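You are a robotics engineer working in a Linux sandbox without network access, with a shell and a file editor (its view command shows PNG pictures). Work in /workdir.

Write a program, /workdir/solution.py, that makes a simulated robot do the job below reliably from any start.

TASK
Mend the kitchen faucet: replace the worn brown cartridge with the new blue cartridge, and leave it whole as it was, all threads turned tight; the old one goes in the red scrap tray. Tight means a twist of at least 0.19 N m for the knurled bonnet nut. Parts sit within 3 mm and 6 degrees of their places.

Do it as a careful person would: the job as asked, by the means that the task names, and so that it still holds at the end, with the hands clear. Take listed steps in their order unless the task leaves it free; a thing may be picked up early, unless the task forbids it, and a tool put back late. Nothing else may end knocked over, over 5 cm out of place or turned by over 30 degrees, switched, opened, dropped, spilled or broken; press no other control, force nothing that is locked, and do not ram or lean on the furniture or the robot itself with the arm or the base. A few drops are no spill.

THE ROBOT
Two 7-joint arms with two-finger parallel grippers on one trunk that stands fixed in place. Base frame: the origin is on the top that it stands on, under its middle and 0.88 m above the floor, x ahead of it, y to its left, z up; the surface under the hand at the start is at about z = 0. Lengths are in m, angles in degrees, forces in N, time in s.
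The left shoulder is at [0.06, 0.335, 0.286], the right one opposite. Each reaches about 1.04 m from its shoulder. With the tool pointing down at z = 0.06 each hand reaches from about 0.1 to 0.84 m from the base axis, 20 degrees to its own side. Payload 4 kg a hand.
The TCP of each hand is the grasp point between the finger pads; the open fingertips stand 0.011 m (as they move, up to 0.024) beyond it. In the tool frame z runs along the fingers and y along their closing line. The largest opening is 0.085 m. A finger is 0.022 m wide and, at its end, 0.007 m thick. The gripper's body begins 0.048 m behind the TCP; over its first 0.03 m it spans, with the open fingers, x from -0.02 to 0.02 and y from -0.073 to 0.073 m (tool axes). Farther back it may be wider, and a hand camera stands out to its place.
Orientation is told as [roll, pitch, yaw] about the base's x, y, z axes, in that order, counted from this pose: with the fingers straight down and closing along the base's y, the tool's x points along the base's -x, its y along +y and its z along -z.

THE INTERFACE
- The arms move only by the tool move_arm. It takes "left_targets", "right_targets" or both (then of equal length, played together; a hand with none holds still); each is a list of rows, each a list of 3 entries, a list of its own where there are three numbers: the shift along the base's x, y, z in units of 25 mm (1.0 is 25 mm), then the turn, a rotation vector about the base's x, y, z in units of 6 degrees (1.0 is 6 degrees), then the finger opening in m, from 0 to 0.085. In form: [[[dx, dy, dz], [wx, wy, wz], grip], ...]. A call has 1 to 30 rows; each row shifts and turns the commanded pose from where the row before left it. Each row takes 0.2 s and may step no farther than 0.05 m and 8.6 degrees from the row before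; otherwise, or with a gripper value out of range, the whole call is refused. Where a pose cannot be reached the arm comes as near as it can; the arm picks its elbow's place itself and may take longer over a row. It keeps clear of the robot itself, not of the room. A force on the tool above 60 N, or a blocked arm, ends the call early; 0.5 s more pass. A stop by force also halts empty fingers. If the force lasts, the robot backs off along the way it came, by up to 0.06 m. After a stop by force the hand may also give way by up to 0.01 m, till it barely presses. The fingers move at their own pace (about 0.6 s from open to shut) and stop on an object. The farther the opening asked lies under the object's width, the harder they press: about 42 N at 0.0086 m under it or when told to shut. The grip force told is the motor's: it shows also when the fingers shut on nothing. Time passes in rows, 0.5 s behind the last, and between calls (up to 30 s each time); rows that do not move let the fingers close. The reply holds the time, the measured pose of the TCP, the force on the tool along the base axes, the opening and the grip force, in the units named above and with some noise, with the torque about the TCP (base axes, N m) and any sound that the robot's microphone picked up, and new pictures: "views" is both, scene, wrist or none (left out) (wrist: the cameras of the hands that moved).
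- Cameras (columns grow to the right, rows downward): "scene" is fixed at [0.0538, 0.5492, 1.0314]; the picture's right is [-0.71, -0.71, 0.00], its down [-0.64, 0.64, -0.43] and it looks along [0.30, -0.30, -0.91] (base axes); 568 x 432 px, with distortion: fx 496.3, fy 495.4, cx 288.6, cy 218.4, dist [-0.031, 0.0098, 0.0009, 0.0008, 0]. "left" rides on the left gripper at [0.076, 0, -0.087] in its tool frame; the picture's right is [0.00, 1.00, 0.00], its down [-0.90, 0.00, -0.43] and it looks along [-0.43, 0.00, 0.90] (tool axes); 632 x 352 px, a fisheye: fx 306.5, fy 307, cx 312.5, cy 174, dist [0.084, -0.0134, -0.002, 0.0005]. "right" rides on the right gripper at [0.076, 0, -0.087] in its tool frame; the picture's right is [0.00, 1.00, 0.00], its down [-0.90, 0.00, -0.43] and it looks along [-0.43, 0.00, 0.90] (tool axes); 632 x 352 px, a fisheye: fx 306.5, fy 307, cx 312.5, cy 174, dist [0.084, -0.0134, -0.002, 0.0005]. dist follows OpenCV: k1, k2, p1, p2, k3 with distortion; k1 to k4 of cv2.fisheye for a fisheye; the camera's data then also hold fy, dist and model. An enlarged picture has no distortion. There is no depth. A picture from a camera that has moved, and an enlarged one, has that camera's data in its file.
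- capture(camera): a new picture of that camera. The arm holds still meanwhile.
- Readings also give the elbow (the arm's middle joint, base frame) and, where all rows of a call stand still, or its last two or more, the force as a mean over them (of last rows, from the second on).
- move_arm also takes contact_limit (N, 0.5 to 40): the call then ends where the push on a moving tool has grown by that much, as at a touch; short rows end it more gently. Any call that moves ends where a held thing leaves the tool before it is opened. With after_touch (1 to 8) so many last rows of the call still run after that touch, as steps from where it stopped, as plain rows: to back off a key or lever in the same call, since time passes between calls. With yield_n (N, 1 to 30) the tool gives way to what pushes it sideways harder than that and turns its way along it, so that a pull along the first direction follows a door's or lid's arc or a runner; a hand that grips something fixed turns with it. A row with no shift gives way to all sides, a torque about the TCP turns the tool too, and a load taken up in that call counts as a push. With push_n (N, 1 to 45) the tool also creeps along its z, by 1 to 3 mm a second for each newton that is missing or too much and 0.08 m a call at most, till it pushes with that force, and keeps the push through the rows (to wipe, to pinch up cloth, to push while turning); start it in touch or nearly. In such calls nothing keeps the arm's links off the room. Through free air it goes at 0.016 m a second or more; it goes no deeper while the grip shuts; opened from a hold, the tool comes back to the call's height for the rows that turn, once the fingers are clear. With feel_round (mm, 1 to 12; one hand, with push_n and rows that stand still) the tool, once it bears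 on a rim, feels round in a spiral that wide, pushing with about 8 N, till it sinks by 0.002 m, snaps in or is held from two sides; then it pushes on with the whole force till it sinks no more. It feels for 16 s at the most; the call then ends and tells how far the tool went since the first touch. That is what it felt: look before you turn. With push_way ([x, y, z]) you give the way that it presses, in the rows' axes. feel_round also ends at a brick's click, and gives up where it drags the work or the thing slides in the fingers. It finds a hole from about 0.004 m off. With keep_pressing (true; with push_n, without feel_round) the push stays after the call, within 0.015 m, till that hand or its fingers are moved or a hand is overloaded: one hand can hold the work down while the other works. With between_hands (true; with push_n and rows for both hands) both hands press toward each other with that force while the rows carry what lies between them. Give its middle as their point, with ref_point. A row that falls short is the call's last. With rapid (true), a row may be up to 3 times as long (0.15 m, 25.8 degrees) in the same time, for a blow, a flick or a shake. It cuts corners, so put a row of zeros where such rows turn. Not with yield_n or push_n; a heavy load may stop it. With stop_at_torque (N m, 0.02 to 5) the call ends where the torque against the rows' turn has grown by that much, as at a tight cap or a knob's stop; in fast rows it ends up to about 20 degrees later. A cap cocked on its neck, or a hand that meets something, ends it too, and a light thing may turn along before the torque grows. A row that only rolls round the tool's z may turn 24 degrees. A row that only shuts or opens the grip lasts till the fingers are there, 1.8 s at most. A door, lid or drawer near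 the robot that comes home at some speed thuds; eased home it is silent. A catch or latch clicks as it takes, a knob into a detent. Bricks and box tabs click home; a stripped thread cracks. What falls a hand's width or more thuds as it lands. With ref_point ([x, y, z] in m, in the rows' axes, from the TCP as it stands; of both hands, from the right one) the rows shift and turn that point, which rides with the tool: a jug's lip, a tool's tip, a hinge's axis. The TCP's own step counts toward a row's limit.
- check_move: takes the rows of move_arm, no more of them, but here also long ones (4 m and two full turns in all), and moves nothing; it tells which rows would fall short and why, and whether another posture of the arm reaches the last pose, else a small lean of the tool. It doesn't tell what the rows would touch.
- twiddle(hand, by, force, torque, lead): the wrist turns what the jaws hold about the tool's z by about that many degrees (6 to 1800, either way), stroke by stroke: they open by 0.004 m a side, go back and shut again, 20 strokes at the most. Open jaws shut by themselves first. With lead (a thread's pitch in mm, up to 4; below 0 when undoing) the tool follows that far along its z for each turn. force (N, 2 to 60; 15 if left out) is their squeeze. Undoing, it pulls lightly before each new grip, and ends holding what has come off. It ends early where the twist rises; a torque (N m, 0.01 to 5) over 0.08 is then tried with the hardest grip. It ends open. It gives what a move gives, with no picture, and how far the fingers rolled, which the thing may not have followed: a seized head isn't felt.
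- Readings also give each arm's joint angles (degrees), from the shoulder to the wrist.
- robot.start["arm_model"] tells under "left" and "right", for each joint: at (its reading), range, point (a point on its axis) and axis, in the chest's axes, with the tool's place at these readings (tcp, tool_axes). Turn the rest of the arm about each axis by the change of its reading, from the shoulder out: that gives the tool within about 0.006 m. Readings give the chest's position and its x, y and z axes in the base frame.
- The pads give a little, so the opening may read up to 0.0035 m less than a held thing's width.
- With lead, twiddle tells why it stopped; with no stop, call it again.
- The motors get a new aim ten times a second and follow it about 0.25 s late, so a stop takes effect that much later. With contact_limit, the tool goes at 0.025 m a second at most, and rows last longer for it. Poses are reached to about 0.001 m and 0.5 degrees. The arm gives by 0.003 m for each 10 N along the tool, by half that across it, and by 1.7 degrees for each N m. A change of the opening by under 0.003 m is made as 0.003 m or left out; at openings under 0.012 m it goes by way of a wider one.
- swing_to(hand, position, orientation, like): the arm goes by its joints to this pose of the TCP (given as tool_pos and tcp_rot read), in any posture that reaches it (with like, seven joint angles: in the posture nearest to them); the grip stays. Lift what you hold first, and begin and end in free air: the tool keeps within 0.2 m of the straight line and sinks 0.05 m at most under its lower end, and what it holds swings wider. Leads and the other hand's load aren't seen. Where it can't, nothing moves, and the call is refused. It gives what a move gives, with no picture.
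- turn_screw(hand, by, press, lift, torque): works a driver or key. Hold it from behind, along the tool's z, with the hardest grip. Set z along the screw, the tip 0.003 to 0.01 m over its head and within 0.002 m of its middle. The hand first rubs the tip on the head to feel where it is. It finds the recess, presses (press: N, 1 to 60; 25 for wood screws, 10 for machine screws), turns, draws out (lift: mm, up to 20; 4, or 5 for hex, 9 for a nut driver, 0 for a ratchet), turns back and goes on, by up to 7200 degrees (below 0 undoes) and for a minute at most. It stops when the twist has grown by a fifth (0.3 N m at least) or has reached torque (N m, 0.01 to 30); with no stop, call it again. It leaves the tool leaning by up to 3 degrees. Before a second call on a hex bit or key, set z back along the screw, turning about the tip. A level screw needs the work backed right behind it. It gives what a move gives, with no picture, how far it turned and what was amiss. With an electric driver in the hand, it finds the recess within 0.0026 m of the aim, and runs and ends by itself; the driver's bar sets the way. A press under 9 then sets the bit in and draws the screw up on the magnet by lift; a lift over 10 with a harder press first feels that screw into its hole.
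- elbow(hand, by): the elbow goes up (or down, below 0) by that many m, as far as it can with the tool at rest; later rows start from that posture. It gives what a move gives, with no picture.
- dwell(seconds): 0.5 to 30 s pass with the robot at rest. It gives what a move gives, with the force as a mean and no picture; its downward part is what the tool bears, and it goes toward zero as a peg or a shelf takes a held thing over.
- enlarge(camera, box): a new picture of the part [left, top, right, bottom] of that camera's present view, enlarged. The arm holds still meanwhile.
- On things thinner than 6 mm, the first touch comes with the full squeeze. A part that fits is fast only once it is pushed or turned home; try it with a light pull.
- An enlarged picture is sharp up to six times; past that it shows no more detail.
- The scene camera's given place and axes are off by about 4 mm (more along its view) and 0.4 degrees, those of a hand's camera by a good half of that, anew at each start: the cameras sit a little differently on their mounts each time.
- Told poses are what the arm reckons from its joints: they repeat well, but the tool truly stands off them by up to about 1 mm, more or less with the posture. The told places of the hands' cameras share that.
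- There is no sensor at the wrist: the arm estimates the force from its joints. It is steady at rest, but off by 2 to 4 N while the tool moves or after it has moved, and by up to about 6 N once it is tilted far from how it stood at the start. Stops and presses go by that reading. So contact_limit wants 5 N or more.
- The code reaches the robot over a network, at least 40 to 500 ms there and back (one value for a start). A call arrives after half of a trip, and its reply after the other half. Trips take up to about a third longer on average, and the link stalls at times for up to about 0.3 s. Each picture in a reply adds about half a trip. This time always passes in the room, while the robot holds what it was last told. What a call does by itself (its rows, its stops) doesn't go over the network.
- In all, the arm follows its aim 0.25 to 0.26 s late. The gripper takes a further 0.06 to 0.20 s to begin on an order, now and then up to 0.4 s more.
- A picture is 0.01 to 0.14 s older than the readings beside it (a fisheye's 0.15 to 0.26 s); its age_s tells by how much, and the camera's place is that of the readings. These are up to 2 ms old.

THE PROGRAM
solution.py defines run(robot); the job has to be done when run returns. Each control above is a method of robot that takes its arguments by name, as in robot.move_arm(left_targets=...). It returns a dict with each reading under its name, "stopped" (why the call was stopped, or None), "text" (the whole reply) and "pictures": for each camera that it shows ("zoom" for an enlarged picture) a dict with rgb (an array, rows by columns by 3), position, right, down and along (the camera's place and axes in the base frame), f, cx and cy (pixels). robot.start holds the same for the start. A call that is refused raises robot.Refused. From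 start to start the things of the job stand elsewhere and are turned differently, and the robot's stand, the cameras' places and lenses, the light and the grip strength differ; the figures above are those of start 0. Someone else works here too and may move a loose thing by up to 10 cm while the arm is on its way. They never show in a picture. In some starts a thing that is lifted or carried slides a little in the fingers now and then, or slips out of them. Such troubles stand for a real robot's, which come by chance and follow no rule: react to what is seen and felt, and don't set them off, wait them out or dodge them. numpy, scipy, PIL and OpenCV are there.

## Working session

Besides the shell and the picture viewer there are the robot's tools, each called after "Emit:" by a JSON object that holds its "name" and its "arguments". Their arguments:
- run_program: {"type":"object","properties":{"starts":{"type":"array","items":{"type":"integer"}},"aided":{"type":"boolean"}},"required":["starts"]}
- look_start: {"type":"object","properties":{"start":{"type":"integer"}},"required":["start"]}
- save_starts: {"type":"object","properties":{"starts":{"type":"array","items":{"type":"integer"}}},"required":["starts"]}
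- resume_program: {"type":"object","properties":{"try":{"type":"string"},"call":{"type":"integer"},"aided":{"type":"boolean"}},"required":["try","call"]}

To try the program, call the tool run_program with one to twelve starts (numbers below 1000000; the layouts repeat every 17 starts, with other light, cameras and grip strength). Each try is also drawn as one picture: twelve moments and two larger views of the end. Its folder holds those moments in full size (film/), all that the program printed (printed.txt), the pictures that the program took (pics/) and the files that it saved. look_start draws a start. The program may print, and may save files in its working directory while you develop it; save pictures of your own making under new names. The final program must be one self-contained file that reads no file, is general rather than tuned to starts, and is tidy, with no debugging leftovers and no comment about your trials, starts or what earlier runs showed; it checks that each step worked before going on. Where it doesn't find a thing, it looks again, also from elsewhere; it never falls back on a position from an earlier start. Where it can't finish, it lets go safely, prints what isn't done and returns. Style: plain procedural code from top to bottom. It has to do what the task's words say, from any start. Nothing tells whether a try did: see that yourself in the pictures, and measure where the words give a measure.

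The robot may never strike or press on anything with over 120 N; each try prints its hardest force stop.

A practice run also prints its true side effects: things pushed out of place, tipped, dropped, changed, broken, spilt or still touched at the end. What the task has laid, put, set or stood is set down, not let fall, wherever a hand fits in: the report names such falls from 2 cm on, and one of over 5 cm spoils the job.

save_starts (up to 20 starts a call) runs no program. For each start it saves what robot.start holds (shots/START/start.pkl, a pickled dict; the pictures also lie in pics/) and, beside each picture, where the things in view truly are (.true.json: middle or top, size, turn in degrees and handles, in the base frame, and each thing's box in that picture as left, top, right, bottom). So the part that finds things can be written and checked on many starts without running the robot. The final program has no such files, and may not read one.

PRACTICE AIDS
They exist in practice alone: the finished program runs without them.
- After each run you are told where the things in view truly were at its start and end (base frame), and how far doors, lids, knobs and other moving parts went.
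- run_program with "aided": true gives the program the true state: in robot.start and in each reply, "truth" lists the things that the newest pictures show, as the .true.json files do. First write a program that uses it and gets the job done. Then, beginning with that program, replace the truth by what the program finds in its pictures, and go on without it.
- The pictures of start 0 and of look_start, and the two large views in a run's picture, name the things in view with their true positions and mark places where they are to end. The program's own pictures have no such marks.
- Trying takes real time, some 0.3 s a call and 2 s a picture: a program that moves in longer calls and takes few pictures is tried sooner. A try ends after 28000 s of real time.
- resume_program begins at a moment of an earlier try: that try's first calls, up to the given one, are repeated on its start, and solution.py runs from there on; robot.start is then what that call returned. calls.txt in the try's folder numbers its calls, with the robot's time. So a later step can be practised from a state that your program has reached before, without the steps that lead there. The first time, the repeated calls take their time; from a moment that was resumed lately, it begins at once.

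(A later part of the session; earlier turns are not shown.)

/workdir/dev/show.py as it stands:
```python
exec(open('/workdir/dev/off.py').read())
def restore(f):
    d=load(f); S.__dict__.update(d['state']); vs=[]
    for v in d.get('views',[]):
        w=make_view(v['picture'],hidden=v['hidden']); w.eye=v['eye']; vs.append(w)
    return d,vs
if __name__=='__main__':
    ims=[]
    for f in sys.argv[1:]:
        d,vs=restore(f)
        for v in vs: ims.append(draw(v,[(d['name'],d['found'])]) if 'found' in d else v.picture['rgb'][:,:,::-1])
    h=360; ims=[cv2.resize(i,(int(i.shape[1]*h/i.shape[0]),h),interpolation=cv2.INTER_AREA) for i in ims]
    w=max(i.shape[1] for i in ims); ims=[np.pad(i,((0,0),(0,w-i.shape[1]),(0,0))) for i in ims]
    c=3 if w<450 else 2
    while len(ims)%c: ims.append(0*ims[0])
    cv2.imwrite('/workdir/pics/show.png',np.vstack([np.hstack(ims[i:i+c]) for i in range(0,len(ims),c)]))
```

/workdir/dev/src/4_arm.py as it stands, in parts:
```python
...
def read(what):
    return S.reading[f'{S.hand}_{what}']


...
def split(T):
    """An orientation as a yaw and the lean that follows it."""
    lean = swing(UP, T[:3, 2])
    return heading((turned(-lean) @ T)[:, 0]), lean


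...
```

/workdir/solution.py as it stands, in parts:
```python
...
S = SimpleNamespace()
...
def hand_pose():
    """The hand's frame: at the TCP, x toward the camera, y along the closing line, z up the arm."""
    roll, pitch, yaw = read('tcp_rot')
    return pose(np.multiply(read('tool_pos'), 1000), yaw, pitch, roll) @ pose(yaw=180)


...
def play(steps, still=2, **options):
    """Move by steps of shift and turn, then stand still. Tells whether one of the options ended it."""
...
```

Emit:
{"name": "run_program", "arguments": {"starts": [1,3,4,5,8,9,15], "aided": true}}

```text
start 1: the program ran to its end; ended at 696 s after 388 calls; force stops 0; side effects: none; picture: runs/016_start1/film.png
truly, at the start (base frame, m): new blue cartridge middle [0.367, 0.197, 0.053], turned 170.0 degrees; dome cover middle [0.344, 0.333, 0.112], turned -93.0 degrees; lever handle middle [0.31, 0.335, 0.155], turned -93.0 degrees; red scrap tray top [0.317, 0.044, 0.019], turned -93.0 degrees; outlet tester middle [0.564, 0.068, 0.377], turned -93.0 degrees; sander switch middle [0.496, -0.004, 0.108], turned to -25.0 degrees (shut -25.0, open 25.0); laser measure middle [0.609, 0.326, 0.374], turned 177.0 degrees; tape measure middle [0.586, -0.064, 0.38], turned -113.0 degrees; red scrap tray middle [0.317, 0.044, 0.029], turned -93.0 degrees; line laser middle [0.601, 0.196, 0.408], turned 177.0 degrees; orbital sander middle [0.539, -0.02, 0.078], turned 87.0 degrees; stud finder middle [0.627, 0.645, 0.376], turned 177.0 degrees; carpenters pencil middle [0.575, -0.173, 0.364], turned 180.0 degrees; stud finder button middle [0.642, 0.644, 0.395], slid to -0.0 (shut 0.0, open 0.003); sander battery middle [0.616, -0.013, 0.083], turned 87.0 degrees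; faucet body middle [0.296, 0.336, 0.058], turned -93.0 degrees
truly, at the end (base frame, m): new blue cartridge middle [0.342, 0.333, 0.117], turned -93.0 degrees; dome cover middle [0.344, 0.333, 0.112], turned -94.0 degrees; lever handle middle [0.31, 0.335, 0.156], turned -94.0 degrees; worn brown cartridge middle [0.315, 0.045, 0.057], turned -93.0 degrees; red scrap tray top [0.317, 0.044, 0.019], turned -93.0 degrees; faucet body middle [0.296, 0.336, 0.058], turned -93.0 degrees; faucet job board middle [0.334, 0.334, 0.015], turned -93.0 degrees; faucet leaflet middle [0.585, 0.326, 0.133], turned -92.0 degrees; line laser middle [0.601, 0.196, 0.408], turned 177.0 degrees; outlet tester middle [0.564, 0.068, 0.377], turned -93.0 degrees; red scrap tray middle [0.317, 0.044, 0.029], turned -93.0 degrees; sander switch middle [0.496, -0.004, 0.108], turned to -25.0 degrees (shut -25.0, open 25.0); orbital sander middle [0.539, -0.02, 0.078], turned 87.0 degrees
truly, parts that move: sander switch turns from -25 (shut) to 25 (open) degrees: -25 at the start, -25 to -25 on the way, -25 at the end; stud finder button slides from 0 (shut) to 3 (open) mm: -0 at the start, -0 to -0 on the way, -0 at the end; sander battery gauge button slides from 0 (shut) to 2 (open) mm: -0 at the start, -0 to -0 on the way, -0 at the end; sanding pad turns from 0 (shut) to 360 (open) degrees: -0 at the start, -0 to -0 on the way, -0 at the end; flat battery gauge button slides from 0 (shut) to 2 (open) mm: -0 at the start, -0 to -0 on the way, -0 at the end; staple gun lever turns from 0 (shut) to 24 (open) degrees: -0 at the start, -0 to -0 on the way, -0 at the end
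The faucet is mended.

start 3: the program ran to its end; ended at 677 s after 329 calls; force stops 0; side effects: none; picture: runs/016_start3/film.png
truly, at the start (base frame, m): new blue cartridge middle [0.424, -0.281, 0.053], turned -164.0 degrees; dome cover middle [0.33, -0.219, 0.112], turned -83.0 degrees; lever handle middle [0.297, -0.223, 0.155], turned -83.0 degrees; red scrap tray top [0.353, -0.508, 0.019], turned -83.0 degrees; outlet tester middle [0.592, -0.442, 0.377], turned -83.0 degrees; moisture meter middle [0.564, 0.018, 0.373], turned -173.0 degrees; voltage pen middle [0.579, -0.081, 0.37], turned -173.0 degrees; line laser middle [0.607, -0.31, 0.408], turned -173.0 degrees; tape measure middle [0.637, -0.568, 0.38], turned -103.0 degrees; moisture meter button middle [0.592, 0.021, 0.389], slid to -0.0 (shut 0.0, open 0.003); laser measure middle [0.593, -0.18, 0.374], turned -173.0 degrees; voltage pen button middle [0.626, -0.076, 0.383], slid to -0.0 (shut 0.0, open 0.003); laser measure button middle [0.608, -0.179, 0.391], slid to -0.0 (shut 0.0, open 0.003); stud finder middle [0.556, 0.137, 0.376], turned -173.0 degrees; stud finder button middle [0.571, 0.139, 0.395], slid to -0.0 (shut 0.0, open 0.003); carpenters pencil middle [0.645, -0.678, 0.364], turned -170.0 degrees
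truly, at the end (base frame, m): new blue cartridge middle [0.329, -0.219, 0.117], turned -84.0 degrees; dome cover middle [0.33, -0.219, 0.112], turned -83.0 degrees; lever handle middle [0.297, -0.223, 0.157], turned -84.0 degrees; worn brown cartridge middle [0.353, -0.509, 0.057], turned -84.0 degrees; red scrap tray top [0.353, -0.508, 0.019], turned -83.0 degrees; faucet body middle [0.283, -0.224, 0.058], turned -84.0 degrees; tees drawer middle [0.523, 0.476, 0.385], slid to 0.0 (shut 0.0, open 0.133); faucet job board middle [0.32, -0.22, 0.015], turned -83.0 degrees; elbows drawer middle [0.508, 0.606, 0.385], slid to 0.0 (shut 0.0, open 0.133); brads drawer middle [0.523, 0.476, 0.307], slid to -0.0 (shut 0.0, open 0.133); laser measure middle [0.593, -0.18, 0.374], turned -173.0 degrees; pucks drawer middle [0.508, 0.606, 0.307], slid to 0.0 (shut 0.0, open 0.133); wedges drawer middle [0.538, 0.346, 0.385], slid to 0.0 (shut 0.0, open 0.133); laser measure button middle [0.608, -0.179, 0.391], slid to -0.0 (shut 0.0, open 0.003); faucet leaflet middle [0.57, -0.135, 0.133], turned -84.0 degrees; voltage pen middle [0.579, -0.081, 0.37], turned -173.0 degrees
truly, parts that move: moisture meter button slides from 0 (shut) to 3 (open) mm: -0 at the start, -0 to -0 on the way, -0 at the end; voltage pen button slides from 0 (shut) to 3 (open) mm: -0 at the start, -0 to -0 on the way, -0 at the end; laser measure button slides from 0 (shut) to 3 (open) mm: -0 at the start, -0 to -0 on the way, -0 at the end; stud finder button slides from 0 (shut) to 3 (open) mm: -0 at the start, -0 to -0 on the way, -0 at the end; tees drawer slides from 0 (shut) to 133 (open) mm: 0 at the start, 0 to 0 on the way, 0 at the end; elbows drawer slides from 0 (shut) to 133 (open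) mm: 0 at the start, 0 to 0 on the way, 0 at the end; brads drawer slides from 0 (shut) to 133 (open) mm: -0 at the start, -0 to -0 on the way, -0 at the end; pucks drawer slides from 0 (shut) to 133 (open) mm: 0 at the start, 0 to 0 on the way, 0 at the end
The faucet is mended.

start 4: the program ran to its end; ended at 738 s after 433 calls; force stops 0; side effects: none; picture: runs/016_start4/film.png
truly, at the start (base frame, m): new blue cartridge middle [0.443, -0.314, 0.053], turned 94.0 degrees; dome cover middle [0.378, -0.173, 0.112], turned -79.0 degrees; lever handle middle [0.345, -0.179, 0.155], turned -79.0 degrees; red scrap tray top [0.422, -0.46, 0.019], turned -79.0 degrees; moisture meter middle [0.595, 0.079, 0.373], turned -169.0 degrees; voltage pen middle [0.616, -0.018, 0.37], turned -169.0 degrees; moisture meter button middle [0.622, 0.085, 0.389], slid to -0.0 (shut 0.0, open 0.003); laser measure middle [0.637, -0.116, 0.374], turned -169.0 degrees; voltage pen button middle [0.663, -0.009, 0.383], slid to -0.0 (shut 0.0, open 0.003); stud finder middle [0.578, 0.198, 0.376], turned -169.0 degrees; outlet tester middle [0.656, -0.377, 0.377], turned -79.0 degrees; tape measure middle [0.709, -0.499, 0.38], turned -99.0 degrees; faucet body middle [0.331, -0.182, 0.058], turned -79.0 degrees; faucet leaflet middle [0.608, -0.074, 0.133], turned -80.0 degrees; faucet job board middle [0.368, -0.175, 0.015], turned -79.0 degrees; carpenters pencil middle [0.725, -0.609, 0.364], turned -166.0 degrees
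truly, at the end (base frame, m): new blue cartridge middle [0.376, -0.173, 0.117], turned -79.0 degrees; dome cover middle [0.379, -0.172, 0.112], turned -89.0 degrees; lever handle middle [0.345, -0.18, 0.157], turned -78.0 degrees; worn brown cartridge middle [0.422, -0.46, 0.057], turned -79.0 degrees; red scrap tray top [0.422, -0.46, 0.019], turned -79.0 degrees; faucet body middle [0.331, -0.182, 0.058], turned -80.0 degrees; faucet job board middle [0.368, -0.175, 0.015], turned -79.0 degrees; laser measure middle [0.637, -0.116, 0.374], turned -169.0 degrees; faucet leaflet middle [0.608, -0.074, 0.133], turned -80.0 degrees; laser measure button middle [0.653, -0.113, 0.391], slid to -0.0 (shut 0.0, open 0.003); voltage pen middle [0.616, -0.018, 0.37], turned -169.0 degrees; line laser middle [0.661, -0.244, 0.408], turned -169.0 degrees; spares drawer middle [0.545, 0.405, 0.307], slid to 0.0 (shut 0.0, open 0.133); voltage pen button middle [0.663, -0.009, 0.383], slid to -0.0 (shut 0.0, open 0.003); moisture meter middle [0.595, 0.079, 0.373], turned -169.0 degrees; line laser switch middle [0.671, -0.242, 0.463], turned to -25.0 degrees (shut -25.0, open 25.0)
truly, parts that move: moisture meter button slides from 0 (shut) to 3 (open) mm: -0 at the start, -0 to -0 on the way, -0 at the end; voltage pen button slides from 0 (shut) to 3 (open) mm: -0 at the start, -0 to -0 on the way, -0 at the end; spares drawer slides from 0 (shut) to 133 (open) mm: 0 at the start, 0 to 0 on the way, 0 at the end; sander switch turns from -25 (shut) to 25 (open) degrees: -25 at the start, -25 to -25 on the way, -25 at the end; line laser switch turns from -25 (shut) to 25 (open) degrees: -25 at the start, -25 to -25 on the way, -25 at the end; charged battery gauge button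 slides from 0 (shut) to 2 (open) mm: -0 at the start, -0 to -0 on the way, -0 at the end; sanding pad turns from 0 (shut) to 360 (open) degrees: -0 at the start, -0 to -0 on the way, -0 at the end; sander battery gauge button slides from 0 (shut) to 2 (open) mm: -0 at the start, -0 to -0 on the way, -0 at the end
The faucet is mended.

start 5: the program ran to its end; ended at 982 s after 492 calls; force stops 0; side effects: none; picture: runs/016_start5/film.png
truly, at the start (base frame, m): new blue cartridge middle [0.278, 0.399, 0.053], turned -148.0 degrees; dome cover middle [0.216, 0.537, 0.112], turned -76.0 degrees; lever handle middle [0.184, 0.528, 0.155], turned -76.0 degrees; red scrap tray top [0.278, 0.253, 0.019], turned -76.0 degrees; line laser middle [0.503, 0.484, 0.408], turned -166.0 degrees; line laser switch middle [0.513, 0.487, 0.463], turned to -25.0 degrees (shut -25.0, open 25.0); outlet tester middle [0.506, 0.351, 0.377], turned -76.0 degrees; carpenters pencil middle [0.59, 0.124, 0.364], turned -163.0 degrees; laser measure middle [0.471, 0.61, 0.374], turned -166.0 degrees; laser measure button middle [0.486, 0.614, 0.391], slid to -0.0 (shut 0.0, open 0.003); tape measure middle [0.568, 0.232, 0.38], turned -96.0 degrees; voltage pen middle [0.444, 0.706, 0.37], turned -166.0 degrees; staple gun lever middle [0.598, 0.07, 0.134], turned to -0.0 degrees (shut 0.0, open 24.0); voltage pen button middle [0.49, 0.718, 0.383], slid to -0.0 (shut 0.0, open 0.003); sander switch middle [0.463, 0.262, 0.108], turned to -25.0 degrees (shut -25.0, open 25.0); filled panel middle [0.299, 0.03, 0.01], turned -73.0 degrees
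truly, at the end (base frame, m): new blue cartridge middle [0.215, 0.536, 0.117], turned -75.0 degrees; pressure ring middle [0.217, 0.537, 0.123], turned -75.0 degrees; dome cover middle [0.216, 0.537, 0.112], turned -77.0 degrees; knurled bonnet nut middle [0.216, 0.537, 0.111], turned 42.0 degrees; lever handle middle [0.184, 0.528, 0.156], turned -75.0 degrees; worn brown cartridge middle [0.279, 0.253, 0.057], turned -75.0 degrees; red scrap tray top [0.278, 0.253, 0.019], turned -76.0 degrees; faucet body middle [0.17, 0.525, 0.058], turned -76.0 degrees; faucet job board middle [0.207, 0.534, 0.015], turned -76.0 degrees; laser measure middle [0.471, 0.61, 0.374], turned -166.0 degrees; laser measure button middle [0.486, 0.614, 0.391], slid to -0.0 (shut 0.0, open 0.003); faucet leaflet middle [0.443, 0.648, 0.133], turned -77.0 degrees; voltage pen middle [0.444, 0.706, 0.37], turned -166.0 degrees; line laser middle [0.503, 0.484, 0.408], turned -166.0 degrees; voltage pen button middle [0.49, 0.718, 0.383], slid to -0.0 (shut 0.0, open 0.003); moisture meter middle [0.416, 0.803, 0.373], turned -166.0 degrees
truly, parts that move: line laser switch turns from -25 (shut) to 25 (open) degrees: -25 at the start, -25 to -25 on the way, -25 at the end; laser measure button slides from 0 (shut) to 3 (open) mm: -0 at the start, -0 to -0 on the way, -0 at the end; staple gun lever turns from 0 (shut) to 24 (open) degrees: -0 at the start, -0 to -0 on the way, -0 at the end; voltage pen button slides from 0 (shut) to 3 (open) mm: -0 at the start, -0 to -0 on the way, -0 at the end; sander switch turns from -25 (shut) to 25 (open) degrees: -25 at the start, -25 to -25 on the way, -25 at the end; moisture meter button slides from 0 (shut) to 3 (open) mm: -0 at the start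, -0 to -0 on the way, -0 at the end; sanding pad turns from 0 (shut) to 360 (open) degrees: -0 at the start, -0 to -0 on the way, -0 at the end; sander battery gauge button slides from 0 (shut) to 2 (open) mm: -0 at the start, -0 to -0 on the way, -0 at the end
Trying anew: the bonnet nut slipped out of the fingers.
Trying anew: the new cartridge slipped out of the fingers.
Trying anew: the dome cover is not where it was.
The faucet is mended.

start 8: the program ran to its end; ended at 821 s after 461 calls; force stops 0; side effects: none; picture: runs/016_start8/film.png
truly, at the start (base frame, m): new blue cartridge middle [0.493, -0.361, 0.053], turned -130.0 degrees; dome cover middle [0.406, -0.206, 0.112], turned -80.0 degrees; lever handle middle [0.373, -0.211, 0.155], turned -80.0 degrees; red scrap tray top [0.445, -0.493, 0.019], turned -80.0 degrees; moisture meter middle [0.628, 0.043, 0.373], turned -170.0 degrees; laser measure middle [0.666, -0.154, 0.374], turned -170.0 degrees; laser measure button middle [0.682, -0.151, 0.391], slid to -0.0 (shut 0.0, open 0.003); moisture meter button middle [0.655, 0.047, 0.389], slid to -0.0 (shut 0.0, open 0.003); stud finder middle [0.613, 0.162, 0.376], turned -170.0 degrees; faucet leaflet middle [0.643, -0.137, 0.133], turned -80.0 degrees; stud finder button middle [0.628, 0.164, 0.395], slid to -0.0 (shut 0.0, open 0.003); line laser middle [0.688, -0.282, 0.408], turned -170.0 degrees; faucet body middle [0.359, -0.214, 0.058], turned -80.0 degrees; faucet job board middle [0.397, -0.207, 0.015], turned -80.0 degrees; outlet tester middle [0.68, -0.415, 0.377], turned -80.0 degrees; red scrap tray middle [0.445, -0.493, 0.029], turned -80.0 degrees
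truly, at the end (base frame, m): new blue cartridge middle [0.405, -0.206, 0.117], turned -78.0 degrees; dome cover middle [0.406, -0.206, 0.112], turned -81.0 degrees; lever handle middle [0.373, -0.211, 0.155], turned -80.0 degrees; worn brown cartridge middle [0.442, -0.494, 0.057], turned -79.0 degrees; red scrap tray top [0.445, -0.493, 0.019], turned -80.0 degrees; faucet body middle [0.359, -0.214, 0.058], turned -81.0 degrees; faucet job board middle [0.397, -0.207, 0.015], turned -80.0 degrees; laser measure middle [0.666, -0.154, 0.374], turned -170.0 degrees; faucet leaflet middle [0.643, -0.137, 0.133], turned -80.0 degrees; laser measure button middle [0.682, -0.151, 0.391], slid to -0.0 (shut 0.0, open 0.003); voltage pen middle [0.647, -0.056, 0.37], turned -170.0 degrees; line laser middle [0.688, -0.282, 0.408], turned -170.0 degrees; brads drawer middle [0.562, 0.498, 0.307], slid to -0.0 (shut 0.0, open 0.133); voltage pen button middle [0.694, -0.048, 0.383], slid to -0.0 (shut 0.0, open 0.003); moisture meter middle [0.628, 0.043, 0.373], turned -170.0 degrees; outlet tester middle [0.68, -0.415, 0.377], turned -80.0 degrees
truly, parts that move: laser measure button slides from 0 (shut) to 3 (open) mm: -0 at the start, -0 to -0 on the way, -0 at the end; moisture meter button slides from 0 (shut) to 3 (open) mm: -0 at the start, -0 to -0 on the way, -0 at the end; stud finder button slides from 0 (shut) to 3 (open) mm: -0 at the start, -0 to -0 on the way, -0 at the end; brads drawer slides from 0 (shut) to 133 (open) mm: -0 at the start, -0 to -0 on the way, -0 at the end; spares drawer slides from 0 (shut) to 133 (open) mm: 0 at the start, 0 to 0 on the way, 0 at the end; charged battery gauge button slides from 0 (shut) to 2 (open) mm: -0 at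 the start, -0 to -0 on the way, -0 at the end; sander switch turns from -25 (shut) to 25 (open) degrees: -25 at the start, -25 to -25 on the way, -25 at the end; sanding pad turns from 0 (shut) to 360 (open) degrees: -0 at the start, -0 to -0 on the way, -0 at the end
The faucet is mended.

start 9: the program ran to its end; ended at 862 s after 413 calls; force stops 0; side effects: none; picture: runs/016_start9/film.png
truly, at the start (base frame, m): new blue cartridge middle [0.421, 0.139, 0.053], turned -53.0 degrees; dome cover middle [0.441, 0.332, 0.112], turned -103.0 degrees; lever handle middle [0.408, 0.34, 0.155], turned -103.0 degrees; red scrap tray top [0.364, 0.052, 0.019], turned -103.0 degrees; outlet tester middle [0.611, 0.032, 0.377], turned -103.0 degrees; sander switch middle [0.531, -0.026, 0.108], turned to -25.0 degrees (shut -25.0, open 25.0); tape measure middle [0.61, -0.101, 0.38], turned -123.0 degrees; moisture meter middle [0.741, 0.474, 0.373], turned 167.0 degrees; voltage pen middle [0.721, 0.376, 0.37], turned 167.0 degrees; red scrap tray middle [0.364, 0.052, 0.029], turned -103.0 degrees; laser measure middle [0.7, 0.278, 0.374], turned 167.0 degrees; moisture meter button middle [0.768, 0.468, 0.389], slid to -0.0 (shut 0.0, open 0.003); line laser middle [0.67, 0.152, 0.408], turned 167.0 degrees; laser measure button middle [0.716, 0.275, 0.391], slid to -0.0 (shut 0.0, open 0.003); voltage pen button middle [0.767, 0.365, 0.383], slid to -0.0 (shut 0.0, open 0.003); carpenters pencil middle [0.58, -0.207, 0.364], turned 170.0 degrees
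truly, at the end (base frame, m): new blue cartridge middle [0.439, 0.332, 0.117], turned -104.0 degrees; pressure ring middle [0.441, 0.331, 0.123], turned -103.0 degrees; dome cover middle [0.441, 0.333, 0.112], turned -103.0 degrees; knurled bonnet nut middle [0.441, 0.332, 0.111], turned -144.0 degrees; lever handle middle [0.408, 0.34, 0.157], turned -104.0 degrees; worn brown cartridge middle [0.363, 0.051, 0.057], turned -109.0 degrees; red scrap tray top [0.364, 0.052, 0.019], turned -103.0 degrees; faucet body middle [0.394, 0.343, 0.058], turned -103.0 degrees; faucet job board middle [0.431, 0.334, 0.015], turned -103.0 degrees; laser measure middle [0.7, 0.278, 0.374], turned 167.0 degrees; faucet leaflet middle [0.683, 0.294, 0.133], turned -103.0 degrees; laser measure button middle [0.716, 0.275, 0.391], slid to -0.0 (shut 0.0, open 0.003); voltage pen middle [0.721, 0.376, 0.37], turned 167.0 degrees; line laser middle [0.67, 0.152, 0.408], turned 167.0 degrees; voltage pen button middle [0.767, 0.365, 0.383], slid to -0.0 (shut 0.0, open 0.003); moisture meter middle [0.741, 0.474, 0.373], turned 167.0 degrees
truly, parts that move: sander switch turns from -25 (shut) to 25 (open) degrees: -25 at the start, -25 to -25 on the way, -25 at the end; moisture meter button slides from 0 (shut) to 3 (open) mm: -0 at the start, -0 to -0 on the way, -0 at the end; laser measure button slides from 0 (shut) to 3 (open) mm: -0 at the start, -0 to -0 on the way, -0 at the end; voltage pen button slides from 0 (shut) to 3 (open) mm: -0 at the start, -0 to -0 on the way, -0 at the end; sanding pad turns from 0 (shut) to 360 (open) degrees: -0 at the start, -0 to -0 on the way, -0 at the end; spares drawer slides from 0 (shut) to 133 (open) mm: 0 at the start, 0 to 0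 on the way, 0 at the end; sander battery gauge button slides from 0 (shut) to 2 (open) mm: -0 at the start, -0 to -0 on the way, -0 at the end; sander battery release button slides from 0 (shut) to 3 (open) mm: -0 at the start, -0 to -0 on the way, -0 at the end
Trying anew: the lever slipped out of the fingers.
Trying anew: the bonnet nut is not where it was.
The faucet is mended.

start 15: the program ran to its end; ended at 808 s after 381 calls; force stops 0; side effects: none; picture: runs/016_start15/film.png
truly, at the start (base frame, m): new blue cartridge middle [0.412, 0.372, 0.053], turned 118.0 degrees; dome cover middle [0.32, 0.385, 0.112], turned -91.0 degrees; lever handle middle [0.286, 0.386, 0.155], turned -91.0 degrees; red scrap tray top [0.307, 0.095, 0.019], turned -91.0 degrees; moisture meter middle [0.581, 0.591, 0.373], turned 179.0 degrees; moisture meter button middle [0.609, 0.591, 0.389], slid to -0.0 (shut 0.0, open 0.003); sander switch middle [0.488, 0.056, 0.108], turned to -25.0 degrees (shut -25.0, open 25.0); tape measure middle [0.581, 0.001, 0.38], turned -111.0 degrees; outlet tester middle [0.552, 0.131, 0.377], turned -91.0 degrees; stud finder middle [0.588, 0.711, 0.376], turned 179.0 degrees; voltage pen middle [0.583, 0.491, 0.37], turned 179.0 degrees; voltage pen button middle [0.631, 0.49, 0.383], slid to -0.0 (shut 0.0, open 0.003); orbital sander middle [0.532, 0.042, 0.078], turned 89.0 degrees; laser measure middle [0.585, 0.391, 0.374], turned 179.0 degrees; red scrap tray middle [0.307, 0.095, 0.029], turned -91.0 degrees; laser measure button middle [0.601, 0.391, 0.391], slid to -0.0 (shut 0.0, open 0.003)
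truly, at the end (base frame, m): new blue cartridge middle [0.318, 0.385, 0.117], turned -90.0 degrees; dome cover middle [0.319, 0.386, 0.112], turned -90.0 degrees; lever handle middle [0.286, 0.386, 0.156], turned -91.0 degrees; worn brown cartridge middle [0.307, 0.095, 0.057], turned -90.0 degrees; red scrap tray top [0.307, 0.095, 0.019], turned -91.0 degrees; faucet body middle [0.272, 0.386, 0.058], turned -91.0 degrees; faucet job board middle [0.31, 0.385, 0.015], turned -91.0 degrees; laser measure middle [0.585, 0.391, 0.374], turned 179.0 degrees; faucet leaflet middle [0.559, 0.413, 0.133], turned -92.0 degrees; laser measure button middle [0.601, 0.391, 0.391], slid to -0.0 (shut 0.0, open 0.003); voltage pen middle [0.583, 0.491, 0.37], turned 179.0 degrees; line laser middle [0.584, 0.261, 0.408], turned 179.0 degrees; voltage pen button middle [0.631, 0.49, 0.383], slid to -0.0 (shut 0.0, open 0.003); moisture meter middle [0.581, 0.591, 0.373], turned 179.0 degrees; line laser switch middle [0.594, 0.261, 0.463], turned to -25.0 degrees (shut -25.0, open 25.0); outlet tester middle [0.552, 0.131, 0.377], turned -91.0 degrees
truly, parts that move: moisture meter button slides from 0 (shut) to 3 (open) mm: -0 at the start, -0 to -0 on the way, -0 at the end; sander switch turns from -25 (shut) to 25 (open) degrees: -25 at the start, -25 to -25 on the way, -25 at the end; voltage pen button slides from 0 (shut) to 3 (open) mm: -0 at the start, -0 to -0 on the way, -0 at the end; laser measure button slides from 0 (shut) to 3 (open) mm: -0 at the start, -0 to -0 on the way, -0 at the end; wedges drawer slides from 0 (shut) to 133 (open) mm: 0 at the start, 0 to 0 on the way, 0 at the end; spares drawer slides from 0 (shut) to 133 (open) mm: 0 at the start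, 0 to 0 on the way, 0 at the end; line laser switch turns from -25 (shut) to 25 (open) degrees: -25 at the start, -25 to -25 on the way, -25 at the end; sanding pad turns from 0 (shut) to 360 (open) degrees: -0 at the start, -0 to -0 on the way, -0 at the end
The faucet is mended.
```

```bash
cd /workdir && cat > dev/sum.py <<'EOF'
import sys,re,glob
import numpy as np
for d in sorted(sum([glob.glob('/workdir/runs/'+a+'*') for a in sys.argv[1:]],[])):
    L=open(d+'/log.txt').read().split('\n'); print('==',d.split('/')[-1],re.sub(r' +',' ',L[-2].strip()),'unwinds',sum(l.endswith(' unwind') for l in L))
    marks={}; errs={}; n=0
    for l in L:
        m=re.search(r'fit (\w+) ([\d.]+) .*n1 v1',l)
        if m: marks.setdefault(m[1],[]).append(float(m[2]))
        m=re.search(r'fit (\w+) ([\d.]+) .*err \[(.*?)\].*n1 v1',l)
        if m and float(m[2])>.55: errs.setdefault(m[1],[]).append([float(x) for x in m[3].split()])
        if re.search(r'!!|SOUND|DROP|feel_round|identified|out of reach|Traceback|Error',l) and 'snap' not in l and not ('pop' in l and n<2):
            n+=1
            if n<16: print(' ',re.sub(r' +',' ',l).replace('[ ','[')[:150])
    if n>=16: print('  ...',n)
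    print('  marks',' '.join('%s %.2f/%.2f'%(k[:2],min(v),np.median(v)) for k,v in marks.items()).replace('0.','.'),'| tw',*[l.split()[-1] for l in L if ' twist ' in l and 'play' not in l][-3:],'snap' if any('snap' in l for l in L) else 'NOSNAP')
    if errs: print('  errs',' '.join('%s %.1f,%.1f,%.1f'%(k[:2],*np.median(v,0)) for k,v in errs.items()))
EOF
python3 dev/sum.py 016
```

```text
== 016_start1 388 695.9 end cpu 27 unwinds 1
   47 102.5 identified new 0.73 [30.5 -135.9 15.3] y-96.2 t0.1 8s
  marks le .76/.78 do .70/.78 nu .83/.86 ri .71/.81 ol .73/.78 ne .79/.81 | tw 0.41 0.39 -0.27 snap
  errs le 0.3,0.1,-0.5 do 0.6,-0.2,-0.1 nu 0.2,-0.1,0.0 ri 0.9,-0.2,0.2 ol 0.0,0.1,0.1 ne 0.2,-0.3,0.2
== 016_start15 381 807.9 end cpu 27 unwinds 1
   51 122.7 identified new 0.76 [91. -12.9 15.2] y-150.6 t0.1 7s
  marks le .76/.78 do .70/.78 nu .83/.86 ri .72/.79 ol .70/.74 ne .80/.82 | tw 0.9 0.91 0.04 snap
  errs le 0.7,0.0,-0.2 do 0.9,0.3,-0.3 nu 1.0,0.3,-0.3 ri 1.2,-0.1,0.0 ol 0.3,0.1,-0.1 ne 0.6,0.1,-0.1
== 016_start3 329 676.7 end cpu 27 unwinds 1
   48 113.4 identified new 0.75 [86.5 -73.8 14.6] y-81.1 t0.2 8s
  marks le .75/.79 do .69/.79 nu .81/.86 ri .73/.80 ol .72/.76 ne .77/.82 | tw 0.96 0.98 -0.04 NOSNAP
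  errs le 1.2,0.0,-0.3 do 1.6,-0.4,-0.6 nu 1.3,0.0,-0.7 ri 1.4,0.2,-0.4 ol 0.8,-0.6,-0.2 ne 0.7,-0.6,-0.3
== 016_start4 433 737.5 end cpu 27 unwinds 1
   50 103.2 identified new 0.71 [36.7 -150. 15.1] y173.8 t0.1 8s
  marks le .73/.78 do .68/.79 nu .80/.85 ri .72/.80 ol .73/.79 ne .78/.79 | tw 0.59 0.56 -0.12 NOSNAP
  errs le 0.6,0.2,0.2 do 0.7,0.1,-0.2 nu 0.6,0.3,0.0 ri 0.9,0.2,0.1 ol 0.3,0.4,0.1 ne 0.0,-0.3,0.0
== 016_start5 492 982.5 end cpu 64 unwinds 2
   49 105.5 identified new 0.77 [25.4 -150. 14.8] y-72.7 t0.1 7s
   131 281.0 !! Mishap the bonnet nut slipped out of the fingers | hand [0.7 7.2 203.8] y126.8 t0.1 w0.0 stopped in row 4 (left hand): the held thing le
   160 345.3 identified nut 0.27 [36.6 234.2 53. ] y21.3 t90.6 2s
   167 367.3 identified nut 0.36 [68.5 315.5 41.4] y0.5 t90.2 2s
   173 379.3 identified nut 0.53 [-24.5 589. 18.5] y-3.0 t87.8 2s
   180 398.6 identified nut 0.54 [55. 242.1 23.7] y0.1 t1.0 2s
   186 414.9 identified nut 0.75 [-0.3 -0.4 93. ] y0.1 t0.2 3s
   252 524.8 !! Mishap the new cartridge slipped out of the fingers | hand [42. -157.4 104. ] y-10.0 t10.6 w10.0 stopped in row 8 (left hand): the held 
   279 576.1 identified new 0.79 [39.2 -157.4 15.2] y-99.4 t0.2 8s
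   414 831.3 !! Mishap the dome cover is not where it was | hand [55. 241.4 107.6] y0.1 t0.1 w74.8 None
   421 845.0 identified dome 0.46 [63.1 191.3 62.2] y56.7 t178.0 2s
   446 900.8 identified dome 0.62 [63.3 190.7 17. ] y0.1 t0.3 2s
  marks le .72/.78 do .04/.80 nu .82/.86 ri .72/.80 ol .74/.78 ne .79/.81 | tw 0.46 0.43 -0.08 snap
  errs le -0.3,0.3,-0.3 do 0.5,-0.1,-0.8 nu 0.2,0.0,-0.6 ri 0.5,0.0,-0.4 ol 0.1,-0.3,-0.3 ne -0.3,-0.1,-0.5
== 016_start8 461 821.1 end cpu 28 unwinds 1
   50 112.8 identified new 0.74 [59. -169.4 14.7] y-50.0 t0.0 8s
   189 398.4 play {'push_n': 10, 'feel_round': 3} False [-2.8 0.7 145.5] y15.8 t3.1 F [3.1, -0.6, 5.0] M [-0.04, -0.28, 0.23] ['the right tool went sinc
  marks le .73/.75 do .69/.78 nu .79/.84 ri .73/.79 ol .71/.76 ne .76/.82 | tw 0.99 0.98 0.21 snap
  errs le 0.0,-0.2,-0.2 do 0.4,0.2,-0.2 nu 0.1,0.3,0.0 ri 0.8,0.1,0.1 ol 0.3,-0.3,0.1 ne -0.5,0.3,0.0
== 016_start9 413 861.7 end cpu 44 unwinds 1
   51 114.5 identified new 0.73 [26.2 -191.5 15.3] y49.8 t0.1 8s
   61 142.2 !! Mishap the lever slipped out of the fingers | hand [45.8 262.5 86.2] y-0.0 t0.1 w0.0 stopped in row 15 (left hand): the held thing left t
   89 202.0 identified lever 0.70 [43.7 224.7 17.1] y-2.0 t0.2 7s
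   235 499.2 !! Mishap the bonnet nut is not where it was | hand [10.7 165.4 105.7] y0.1 t0.2 w68.9 None
   242 514.3 identified nut 0.20 [16.7 157. 42.7] y0.6 t90.2 3s
   269 576.2 identified nut 0.80 [82.8 166.6 17.3] y-0.1 t0.2 2s
  marks le .72/.78 do .72/.79 nu .08/.85 ri .73/.80 ol .70/.80 ne .78/.82 | tw 0.22 0.3 -0.02 NOSNAP
  errs le 0.3,-0.1,-0.2 do 0.5,-0.3,-0.1 nu 0.4,-0.1,0.0 ri 1.1,-0.2,0.2 ol 0.0,0.3,0.2 ne 0.4,0.2,-0.1
```

```bash
cd /workdir && for s in 3 4 9 1 8; do echo == $s; sed -E 's/ +/ /g' runs/016_start$s/log.txt | awk '/put_on lever/{p=1} p' | awk '/insert/{p=1} p' | grep -v -E " at \[|n3 v1" | sed -E "s/'(left|right) joints allow[^']*'//" | cut -c1-330; done
```

```text
== 3
 310 642.6 insert
 312 648.4 fit lever 0.78 [ 0.1 0.8 170.4] y0.4 t0.6 err [ 0.6 -0.6 -0.1] y-0.3 n1 v1
 312 648.4 hold [ -0.2 -0.1 -25.6] t0.8 w37.5
 316 654.2 go-> True [ 0.4 -0.5 174.8] y14.6 t1.0 aim [ -0.2 0.1 157.8] y14.6 t0.8 F [-1.4, -2.2, -1.3] held [ 0.7 -0.7 149.2] y0.0 t0.3
 317 656.9 play {'push_n': 20} False [ 1. 0.2 171. ] y14.7 t1.1 F [-5.3, -2.6, 19.2] M [0.29, -0.29, 0.12] []
 317 656.9 let_go
 320 660.9 fit lever 0.80 [ 0.5 0.1 144.1] y0.1 t1.0 err [ 1.2 0.3 -0.4] y0.5 n1 v1
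 320 660.9 press_lever
 323 667.6 go-> True [ 0.8 -0.2 197.6] y-0.2 t0.2 aim [ 0. 0. 186.8] y-0.0 t0.0 F [0.0, -1.6, 2.2] held 
 324 670.6 play {'push_n': 45} False [ 1.7 0.2 191.1] y-0.1 t0.1 F [-6.8, -2.9, 44.0] M [-0.02, 0.3, 0.05] []
 327 673.6 fit lever 0.84 [ 0.2 0.1 138.2] y0.1 t0.1 err [ 0.8 0.3 -1.3] y0.4 n1 v1
 327 673.6 withdraw
 329 676.7 end cpu 27
== 4
 414 705.5 insert
 416 710.9 fit lever 0.76 [ -0.8 -0.2 170. ] y-0.3 t0.4 err [ 0.7 -0.3 0.5] y-1.8 n1 v1
 416 710.9 hold [ 1.7 0.2 -24.6] t1.1 w37.6
 420 716.0 go-> True [ -1.6 -0.5 175.1] y15.4 t1.4 aim [ -2. -0.6 156.7] y15.7 t1.1 F [-0.6, -1.2, 1.4] held [ 0.5 0.1 150.6] y-0.3 t0.3
 421 718.5 play {'push_n': 20} False [ -0.9 0.2 174.9] y15.4 t1.9 F [-3.2, -3.1, 17.9] M [0.18, -0.35, -0.07] []
 421 718.5 let_go
 424 722.5 fit lever 0.81 [ 0.7 0. 149. ] y1.2 t1.4 err [1.2 0.2 0.5] y-0.3 n1 v1
 424 722.5 press_lever
 427 729.1 go-> True [ 1. -0.1 201.6] y-0.2 t0.1 aim [ 0. 0. 191.7] y-0.0 t0.0 F [0.1, -2.4, 1.7] held 
 428 732.1 play {'push_n': 45} False [ 1.8 0.4 191. ] y-0.3 t0.3 F [-10.4, -6.9, 45.7] M [-0.06, -0.13, -0.18] []
 431 734.9 fit lever 0.83 [ 0.1 0.1 138.8] y1.2 t0.2 err [ 0.7 0.3 -0.7] y-0.3 n1 v1
 431 734.9 withdraw
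 433 737.5 end cpu 27
== 9
 395 828.6 insert
 397 833.8 fit lever 0.75 [ -0.1 0.2 170.6] y0.1 t0.6 err [ 1.1 -0.1 1.1] y0.1 n1 v1
 397 833.8 hold [ -0.1 -0.4 -26.6] t1.0 w37.5
 400 838.5 go-> True [ -0.1 0.5 178. ] y14.7 t1.0 aim [ -0.4 0.2 158.8] y14.5 t1.0 F [0.6, 0.1, 1.7] held [ 0.3 0.2 151.4] y0.1 t0.2
 401 841.2 play {'push_n': 20} False [ 1.2 0.5 176.3] y14.2 t1.0 F [-1.7, 0.2, 17.2] M [-0.23, 0.05, -0.13] []
 401 841.2 let_go
 404 845.3 fit lever 0.82 [ 0.5 0.2 147. ] y-0.2 t1.3 err [-0.2 0. -1.5] y0.7 n1 v1
 404 845.3 press_lever
 407 852.2 go-> True [ 0.5 0.2 200.8] y-0.1 t0.2 aim [ -0. -0. 189.7] y-0.0 t0.0 F [0.8, 0.4, 1.5] held 
 408 855.3 play {'push_n': 45} False [ 0.7 -0. 190.7] y-0.0 t0.4 F [-9.6, 0.6, 46.0] M [0.01, 0.44, -0.08] []
 411 858.3 fit lever 0.84 [ 0.2 0.2 138. ] y-0.2 t0.4 err [ 0.4 0.3 -1.5] y0.7 n1 v1
 411 858.3 withdraw
 413 861.7 end cpu 44
== 1
 369 663.7 insert
 371 669.1 fit lever 0.78 [ 0. -0.2 170.4] y0.2 t0.5 err [ 1.2 -0.4 0.9] y0.0 n1 v1
 371 669.1 hold [ 0.1 -0.1 -27. ] t0.5 w38.1
 375 674.4 go-> True [ -0.1 -0.1 177.8] y-0.6 t0.4 aim [ -0.3 0.1 159.2] y-0.3 t0.5 F [-1.9, 1.4, 1.2] held [ 0.2 -0.1 150.8] y-0.3 t0.3
 376 677.0 play {'push_n': 20} False [ 1.4 0.6 172.8] y-0.6 t0.9 F [-2.6, 1.6, 17.0] M [-0.23, 0.11, 0.18] []
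 376 677.0 let_go
 379 681.0 fit lever 0.80 [ 0.6 0.4 144. ] y-0.6 t1.2 err [-0.2 -0.3 -0.5] y0.2 n1 v1
 379 681.0 press_lever
 382 687.3 go-> True [ 1.5 0.7 197.2] y0.2 t0.2 aim [ -0. 0. 186.7] y0.0 t0.0 F [-0.7, -0.5, 1.5] held 
 383 687.3 SOUND ['heard: snap']
 383 690.3 play {'push_n': 45} False [ 1. 0. 189.7] y0.2 t0.4 F [-7.6, -0.5, 45.9] M [-0.11, 0.35, -0.06] ['heard: snap']
 386 693.1 fit lever 0.83 [ 0. 0.2 136.6] y-0.5 t0.4 err [ 0.2 0.5 -1.9] y0.3 n1 v1
 386 693.1 withdraw
 388 695.9 end cpu 27
== 8
 442 788.0 insert
 444 793.5 fit lever 0.75 [ -0. 0.2 170.6] y0.9 t0.6 err [1.1 0.4 0.1] y0.9 n1 v1
 444 793.5 hold [ -0. 0. -26.4] t1.2 w38.0
 448 799.5 go-> True [ -0. 0.5 166.1] y0.0 t1.0 aim [ -0.5 0.1 158.6] y-0.4 t1.2 F [-0.8, 0.2, 0.7] held [ 0.4 0.5 139.7] y0.4 t0.1
 449 802.2 play {'push_n': 20} False [ 0.3 0.6 165.5] y0.0 t1.0 F [-5.7, -1.6, 18.1] M [-0.13, 0.05, 0.34] []
 449 802.2 let_go
 452 806.1 fit lever 0.79 [ 0. 0.4 138.5] y0.3 t0.2 err [-0. -0.2 -1. ] y0.2 n1 v1
 452 806.1 press_lever
 455 812.4 go-> True [ 0.3 -0. 191. ] y0.0 t0.1 aim [ 0. 0. 181.2] y0.0 t0.0 F [-0.3, -0.7, 0.8] held 
 456 812.4 SOUND ['heard: snap']
 456 815.4 play {'push_n': 45} False [ 0.4 -0.3 189.7] y0.0 t0.2 F [-11.4, -5.4, 45.3] M [-0.04, 0.37, 0.27] ['heard: snap']
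 459 818.2 fit lever 0.81 [ -0.1 0.2 136.9] y0.3 t0.4 err [-0.1 -0.3 -0.6] y0.3 n1 v1
 459 818.2 withdraw
 461 821.1 end cpu 28
```

```bash
cd /workdir && cat > dev/e8.py <<'EOF'
def run(robot):
    hand='left' if robot.start['left_tool_pos'][2]<0.3 else 'right'
    S.__dict__.update(robot=robot, reading=robot.start, hand=hand, held=None, grip=0)
    np.set_printoptions(precision=1, suppress=True, linewidth=200)
    def show(tag):
        print(tag,hand_pose()[:3,3],read('contact_force'),S.reading['stopped'] or '',S.reading.get('heard',''),[l for l in S.reading['text'].split('\n') if 'heard' in l] or '')
    show('start')
    play([],still=12,push_n=45); show('45')
    play([],still=25,push_n=45); show('45 long')
    play([],still=4); show('still')
    for k in range(6):
        try: play([[0,0,-1,0,0,0]],still=3); show('down')
        except Mishap: show('stop'); break
        if 'snap' in S.reading['text']: break
EOF
cat dev/src/*.py dev/e8.py > solution.py
```

```text
(no output)
```

Emit:
{"name": "resume_program", "arguments": {"try": "016_start4", "call": 427}}

```text
start 4: the program ran to its end; ended at 743 s after 6 calls; force stops 0; side effects: fc lever is still touched; picture: runs/017_start4/film.png
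truly, at the start (base frame, m): new blue cartridge middle [0.443, -0.314, 0.053], turned 94.0 degrees; dome cover middle [0.378, -0.173, 0.112], turned -79.0 degrees; lever handle middle [0.345, -0.179, 0.155], turned -79.0 degrees; red scrap tray top [0.422, -0.46, 0.019], turned -79.0 degrees; moisture meter middle [0.595, 0.079, 0.373], turned -169.0 degrees; voltage pen middle [0.616, -0.018, 0.37], turned -169.0 degrees; moisture meter button middle [0.622, 0.085, 0.389], slid to -0.0 (shut 0.0, open 0.003); laser measure middle [0.637, -0.116, 0.374], turned -169.0 degrees; voltage pen button middle [0.663, -0.009, 0.383], slid to -0.0 (shut 0.0, open 0.003); stud finder middle [0.578, 0.198, 0.376], turned -169.0 degrees; outlet tester middle [0.656, -0.377, 0.377], turned -79.0 degrees; tape measure middle [0.709, -0.499, 0.38], turned -99.0 degrees; faucet body middle [0.331, -0.182, 0.058], turned -79.0 degrees; faucet leaflet middle [0.608, -0.074, 0.133], turned -80.0 degrees; faucet job board middle [0.368, -0.175, 0.015], turned -79.0 degrees; carpenters pencil middle [0.725, -0.609, 0.364], turned -166.0 degrees
truly, at the end (base frame, m): new blue cartridge middle [0.377, -0.173, 0.117], turned -79.0 degrees; dome cover middle [0.379, -0.172, 0.111], turned -89.0 degrees; lever handle middle [0.346, -0.18, 0.155], turned -78.0 degrees; worn brown cartridge middle [0.422, -0.46, 0.057], turned -79.0 degrees; red scrap tray top [0.422, -0.46, 0.019], turned -79.0 degrees; faucet body middle [0.331, -0.182, 0.058], turned -80.0 degrees; faucet job board middle [0.369, -0.174, 0.015], turned -79.0 degrees; faucet leaflet middle [0.608, -0.074, 0.133], turned -80.0 degrees; laser measure middle [0.637, -0.116, 0.374], turned -169.0 degrees; spares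 drawer middle [0.545, 0.405, 0.307], slid to 0.0 (shut 0.0, open 0.133); red scrap tray middle [0.422, -0.46, 0.029], turned -79.0 degrees; laser measure button middle [0.653, -0.113, 0.391], slid to -0.0 (shut 0.0, open 0.003); voltage pen middle [0.616, -0.018, 0.37], turned -169.0 degrees; line laser middle [0.661, -0.244, 0.408], turned -169.0 degrees; sander switch middle [0.607, -0.463, 0.108], turned to -25.0 degrees (shut -25.0, open 25.0); voltage pen button middle [0.663, -0.009, 0.383], slid to -0.0 (shut 0.0, open 0.003)
truly, parts that move: moisture meter button slides from 0 (shut) to 3 (open) mm: -0 at the start, -0 to -0 on the way, -0 at the end; voltage pen button slides from 0 (shut) to 3 (open) mm: -0 at the start, -0 to -0 on the way, -0 at the end; spares drawer slides from 0 (shut) to 133 (open) mm: 0 at the start, 0 to 0 on the way, 0 at the end; sander switch turns from -25 (shut) to 25 (open) degrees: -25 at the start, -25 to -25 on the way, -25 at the end; line laser switch turns from -25 (shut) to 25 (open) degrees: -25 at the start, -25 to -25 on the way, -25 at the end; charged battery gauge button slides from 0 (shut) to 2 (open) mm: -0 at the start, -0 to -0 on the way, -0 at the end; sanding pad turns from 0 (shut) to 360 (open) degrees: -0 at the start, -0 to -0 on the way, -0 at the end; flat battery gauge button slides from 0 (shut) to 2 (open) mm: -0 at the start, -0 to -0 on the way, -0 at the end
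start [ 379.3 -172.8  201.6] [0.1, -2.4, 1.7] stopped in row 10 (right hand): the force on the tool changed by as much as was asked; the commanded pose now lies on the row's line, as far along as the tool got  
45 [ 380.2 -172.3  190.8] [-10.6, -6.7, 45.8]   
45 long [ 380.3 -172.4  190.8] [-9.8, -5.3, 45.2]   
still [ 380.3 -172.4  190.8] [-9.8, -5.3, 45.2]   
down [ 380.3 -172.3  190.8] [-9.7, -5.2, 45.3]   
down [ 380.4 -172.3  190.8] [-10.1, -5.5, 47.4]   
down [ 379.8 -172.7  190. ] [-10.9, -6.8, 48.9]  snap ['heard: snap']
```

```bash
cd /workdir && for s in 1 3 4 5 8 9 15; do echo == $s; sed -E 's/ +/ /g' runs/016_start$s/log.txt | awk '/ tighten/{p=1} /put_on dome/{p=0} p' | sed -E "s/.*stop_at_torque': 0.25. (True|False) \[.*\] y([-0-9.]+) t.* M \[.*, .*, ([-0-9.]+)\].*/\1:\2:\3/; s/.* twist //" | grep -v -E " " | tr '\n' ' '; echo; done; sed -E 's/ +/ /g' runs/016_start8/log.txt | awk '/put_on new/{p=1} /put_on ring/{p=0} p' | tail -9 | cut -c1-420; python3 dev/show.py runs/016_start5/d*_ident_dome.pkl runs/016_start5/d*7_ident_nut.pkl
```

```text
== 1
False:-92.4:0.02 True:-24.6:0.01 0.05 0.05 0.1 0.1 0.04 0.16 0.11 0.15 0.15 0.04 -0.06 0.01 -0.18 -0.29 -0.15 -0.08 False:-92.1:-0.05 False:-92.3:-0.2 False:-92.4:-0.16 True:45.9:-0.17 -0.18 -0.11 -0.08 -0.08 -0.17 -0.19 -0.04 -0.09 -0.04 -0.12 -0.06 -0.06 -0.06 -0.05 -0.1 -0.05 True:2.5:-0.53 -0.11 0.1 0.15 0.13 0.18 0.41 0.39 -0.27 
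== 3
False:-77.8:-0.05 False:-78.5:-0.11 False:-78.2:-0.03 False:-78.3:-0.12 False:-78.2:0.14 True:-3.6:-0.26 -0.05 0.14 0.14 0.21 0.26 0.24 0.3 0.35 0.33 0.3 0.25 0.96 0.98 -0.04 
== 4
False:-79.0:-0.26 True:90.6:-0.02 0.03 0.08 0.02 0.0 -0.03 -0.09 -0.02 -0.05 -0.1 -0.05 -0.05 -0.14 -0.15 -0.15 -0.12 -0.21 False:-78.8:-0.11 False:-78.6:-0.13 True:46.3:-0.08 -0.08 -0.02 -0.12 -0.05 -0.17 -0.17 -0.22 -0.21 -0.21 -0.19 -0.21 -0.26 -0.22 -0.21 -0.23 -0.25 True:38.3:-0.07 -0.08 -0.02 -0.03 0.01 -0.03 -0.04 -0.08 -0.03 -0.06 -0.15 -0.1 -0.14 -0.02 -0.05 -0.05 -0.08 False:-78.7:-0.16 True:17.8:-0.45 -0.13 0.14 0.59 0.56 -0.12 
== 5
True:-49.8:-0.01 0.02 0.03 0.05 0.06 0.14 0.13 0.05 0.17 0.1 0.07 -0.04 -0.01 0.02 0.04 0.03 0.13 False:-57.2:-0.06 False:-57.9:0.07 False:-57.4:0.04 False:-57.6:-0.07 True:15.9:-0.17 -0.06 0.46 0.43 -0.08 
== 8
False:-84.6:0.25 False:-84.4:0.2 True:84.7:0.45 0.49 0.48 0.47 0.43 0.39 0.4 0.33 0.32 0.3 0.33 0.33 0.35 0.35 0.32 0.28 0.3 True:82.8:0.26 0.3 0.31 0.24 0.19 0.16 0.2 0.26 0.25 0.26 0.3 0.2 0.23 0.25 0.22 0.27 0.28 True:93.8:0.38 0.41 0.44 0.45 0.48 0.46 0.49 0.44 0.39 0.36 0.35 0.3 0.25 0.22 0.12 0.15 0.22 False:-84.2:0.33 True:-39.5:0.27 0.31 0.31 0.35 0.27 0.31 0.32 0.36 0.39 0.38 0.38 0.35 0.35 0.35 0.26 0.23 0.24 False:-84.4:0.13 True:54.3:0.1 0.18 0.99 0.98 0.21 
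== 9
False:-82.3:-0.08 True:-43.4:-0.05 -0.06 -0.12 -0.12 -0.12 -0.15 -0.13 -0.1 -0.12 -0.12 -0.13 -0.04 -0.14 -0.11 0.0 -0.28 -0.17 False:-82.9:-0.16 False:-82.2:-0.17 False:-82.6:-0.3 True:-21.8:-0.37 -0.21 0.15 0.01 -0.01 0.14 0.22 0.3 -0.02 
== 15
False:-83.5:0.0 False:-83.7:0.13 False:-83.2:0.1 False:-83.5:0.1 True:88.1:0.08 0.13 -0.02 0.02 -0.1 0.01 0.07 0.09 0.09 0.09 -0.06 0.14 0.09 0.13 0.15 0.07 0.26 False:-83.6:0.16 True:34.5:-0.12 0.04 0.2 0.16 0.37 0.32 0.49 0.46 0.22 True:100.3:-0.25 0.12 0.46 0.46 0.49 0.37 0.9 0.91 0.04 
 183 374.8 at [ 0.6 0.1 182.2] y14.5 t0.1 j [ 19. 17. -1. 112. 0. 51. 4.] roll 4 0.1s
 184 374.8 fit new 0.82 [ -0. 0.3 115.9] y-0.1 t0.4 err [-0.7 0.4 -0.1] y0.9 n1 v1
 184 374.8 fit new 0.83 [ -0.2 0.2 115.2] y0.1 t0.4 err [-0.8 0.4 -0.8] y1.1 n3 v1
 184 374.8 hold [ -0.7 0.3 -66.3] t0.5 w23.9
 188 381.0 go-> True [ 0.5 -0.2 149.9] y14.5 t0.6 aim [ 0.4 0.2 140.3] y14.6 t0.5 F [-0.4, 0.9, -0.8] held [ 0.5 -0.3 83.6] y-0.1 t0.3
 189 398.4 play {'push_n': 10, 'feel_round': 3} False [ -2.8 0.7 145.5] y15.8 t3.1 F [3.1, -0.6, 5.0] M [-0.04, -0.28, 0.23] ['the right tool went since the first touch: [-0.0037, 0.0, 0.0006]']
 190 401.1 play {'push_n': 20} False [ -0.8 1. 144.6] y16.0 t3.3 F [2.9, -2.7, 21.4] M [0.14, -0.02, 0.26] []
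 190 401.1 let_go
 193 404.8 fit new 0.82 [-0.1 0.6 79.3] y2.0 t0.5 err [0.2 0.4 0.3] y-0.0 n1 v1
```

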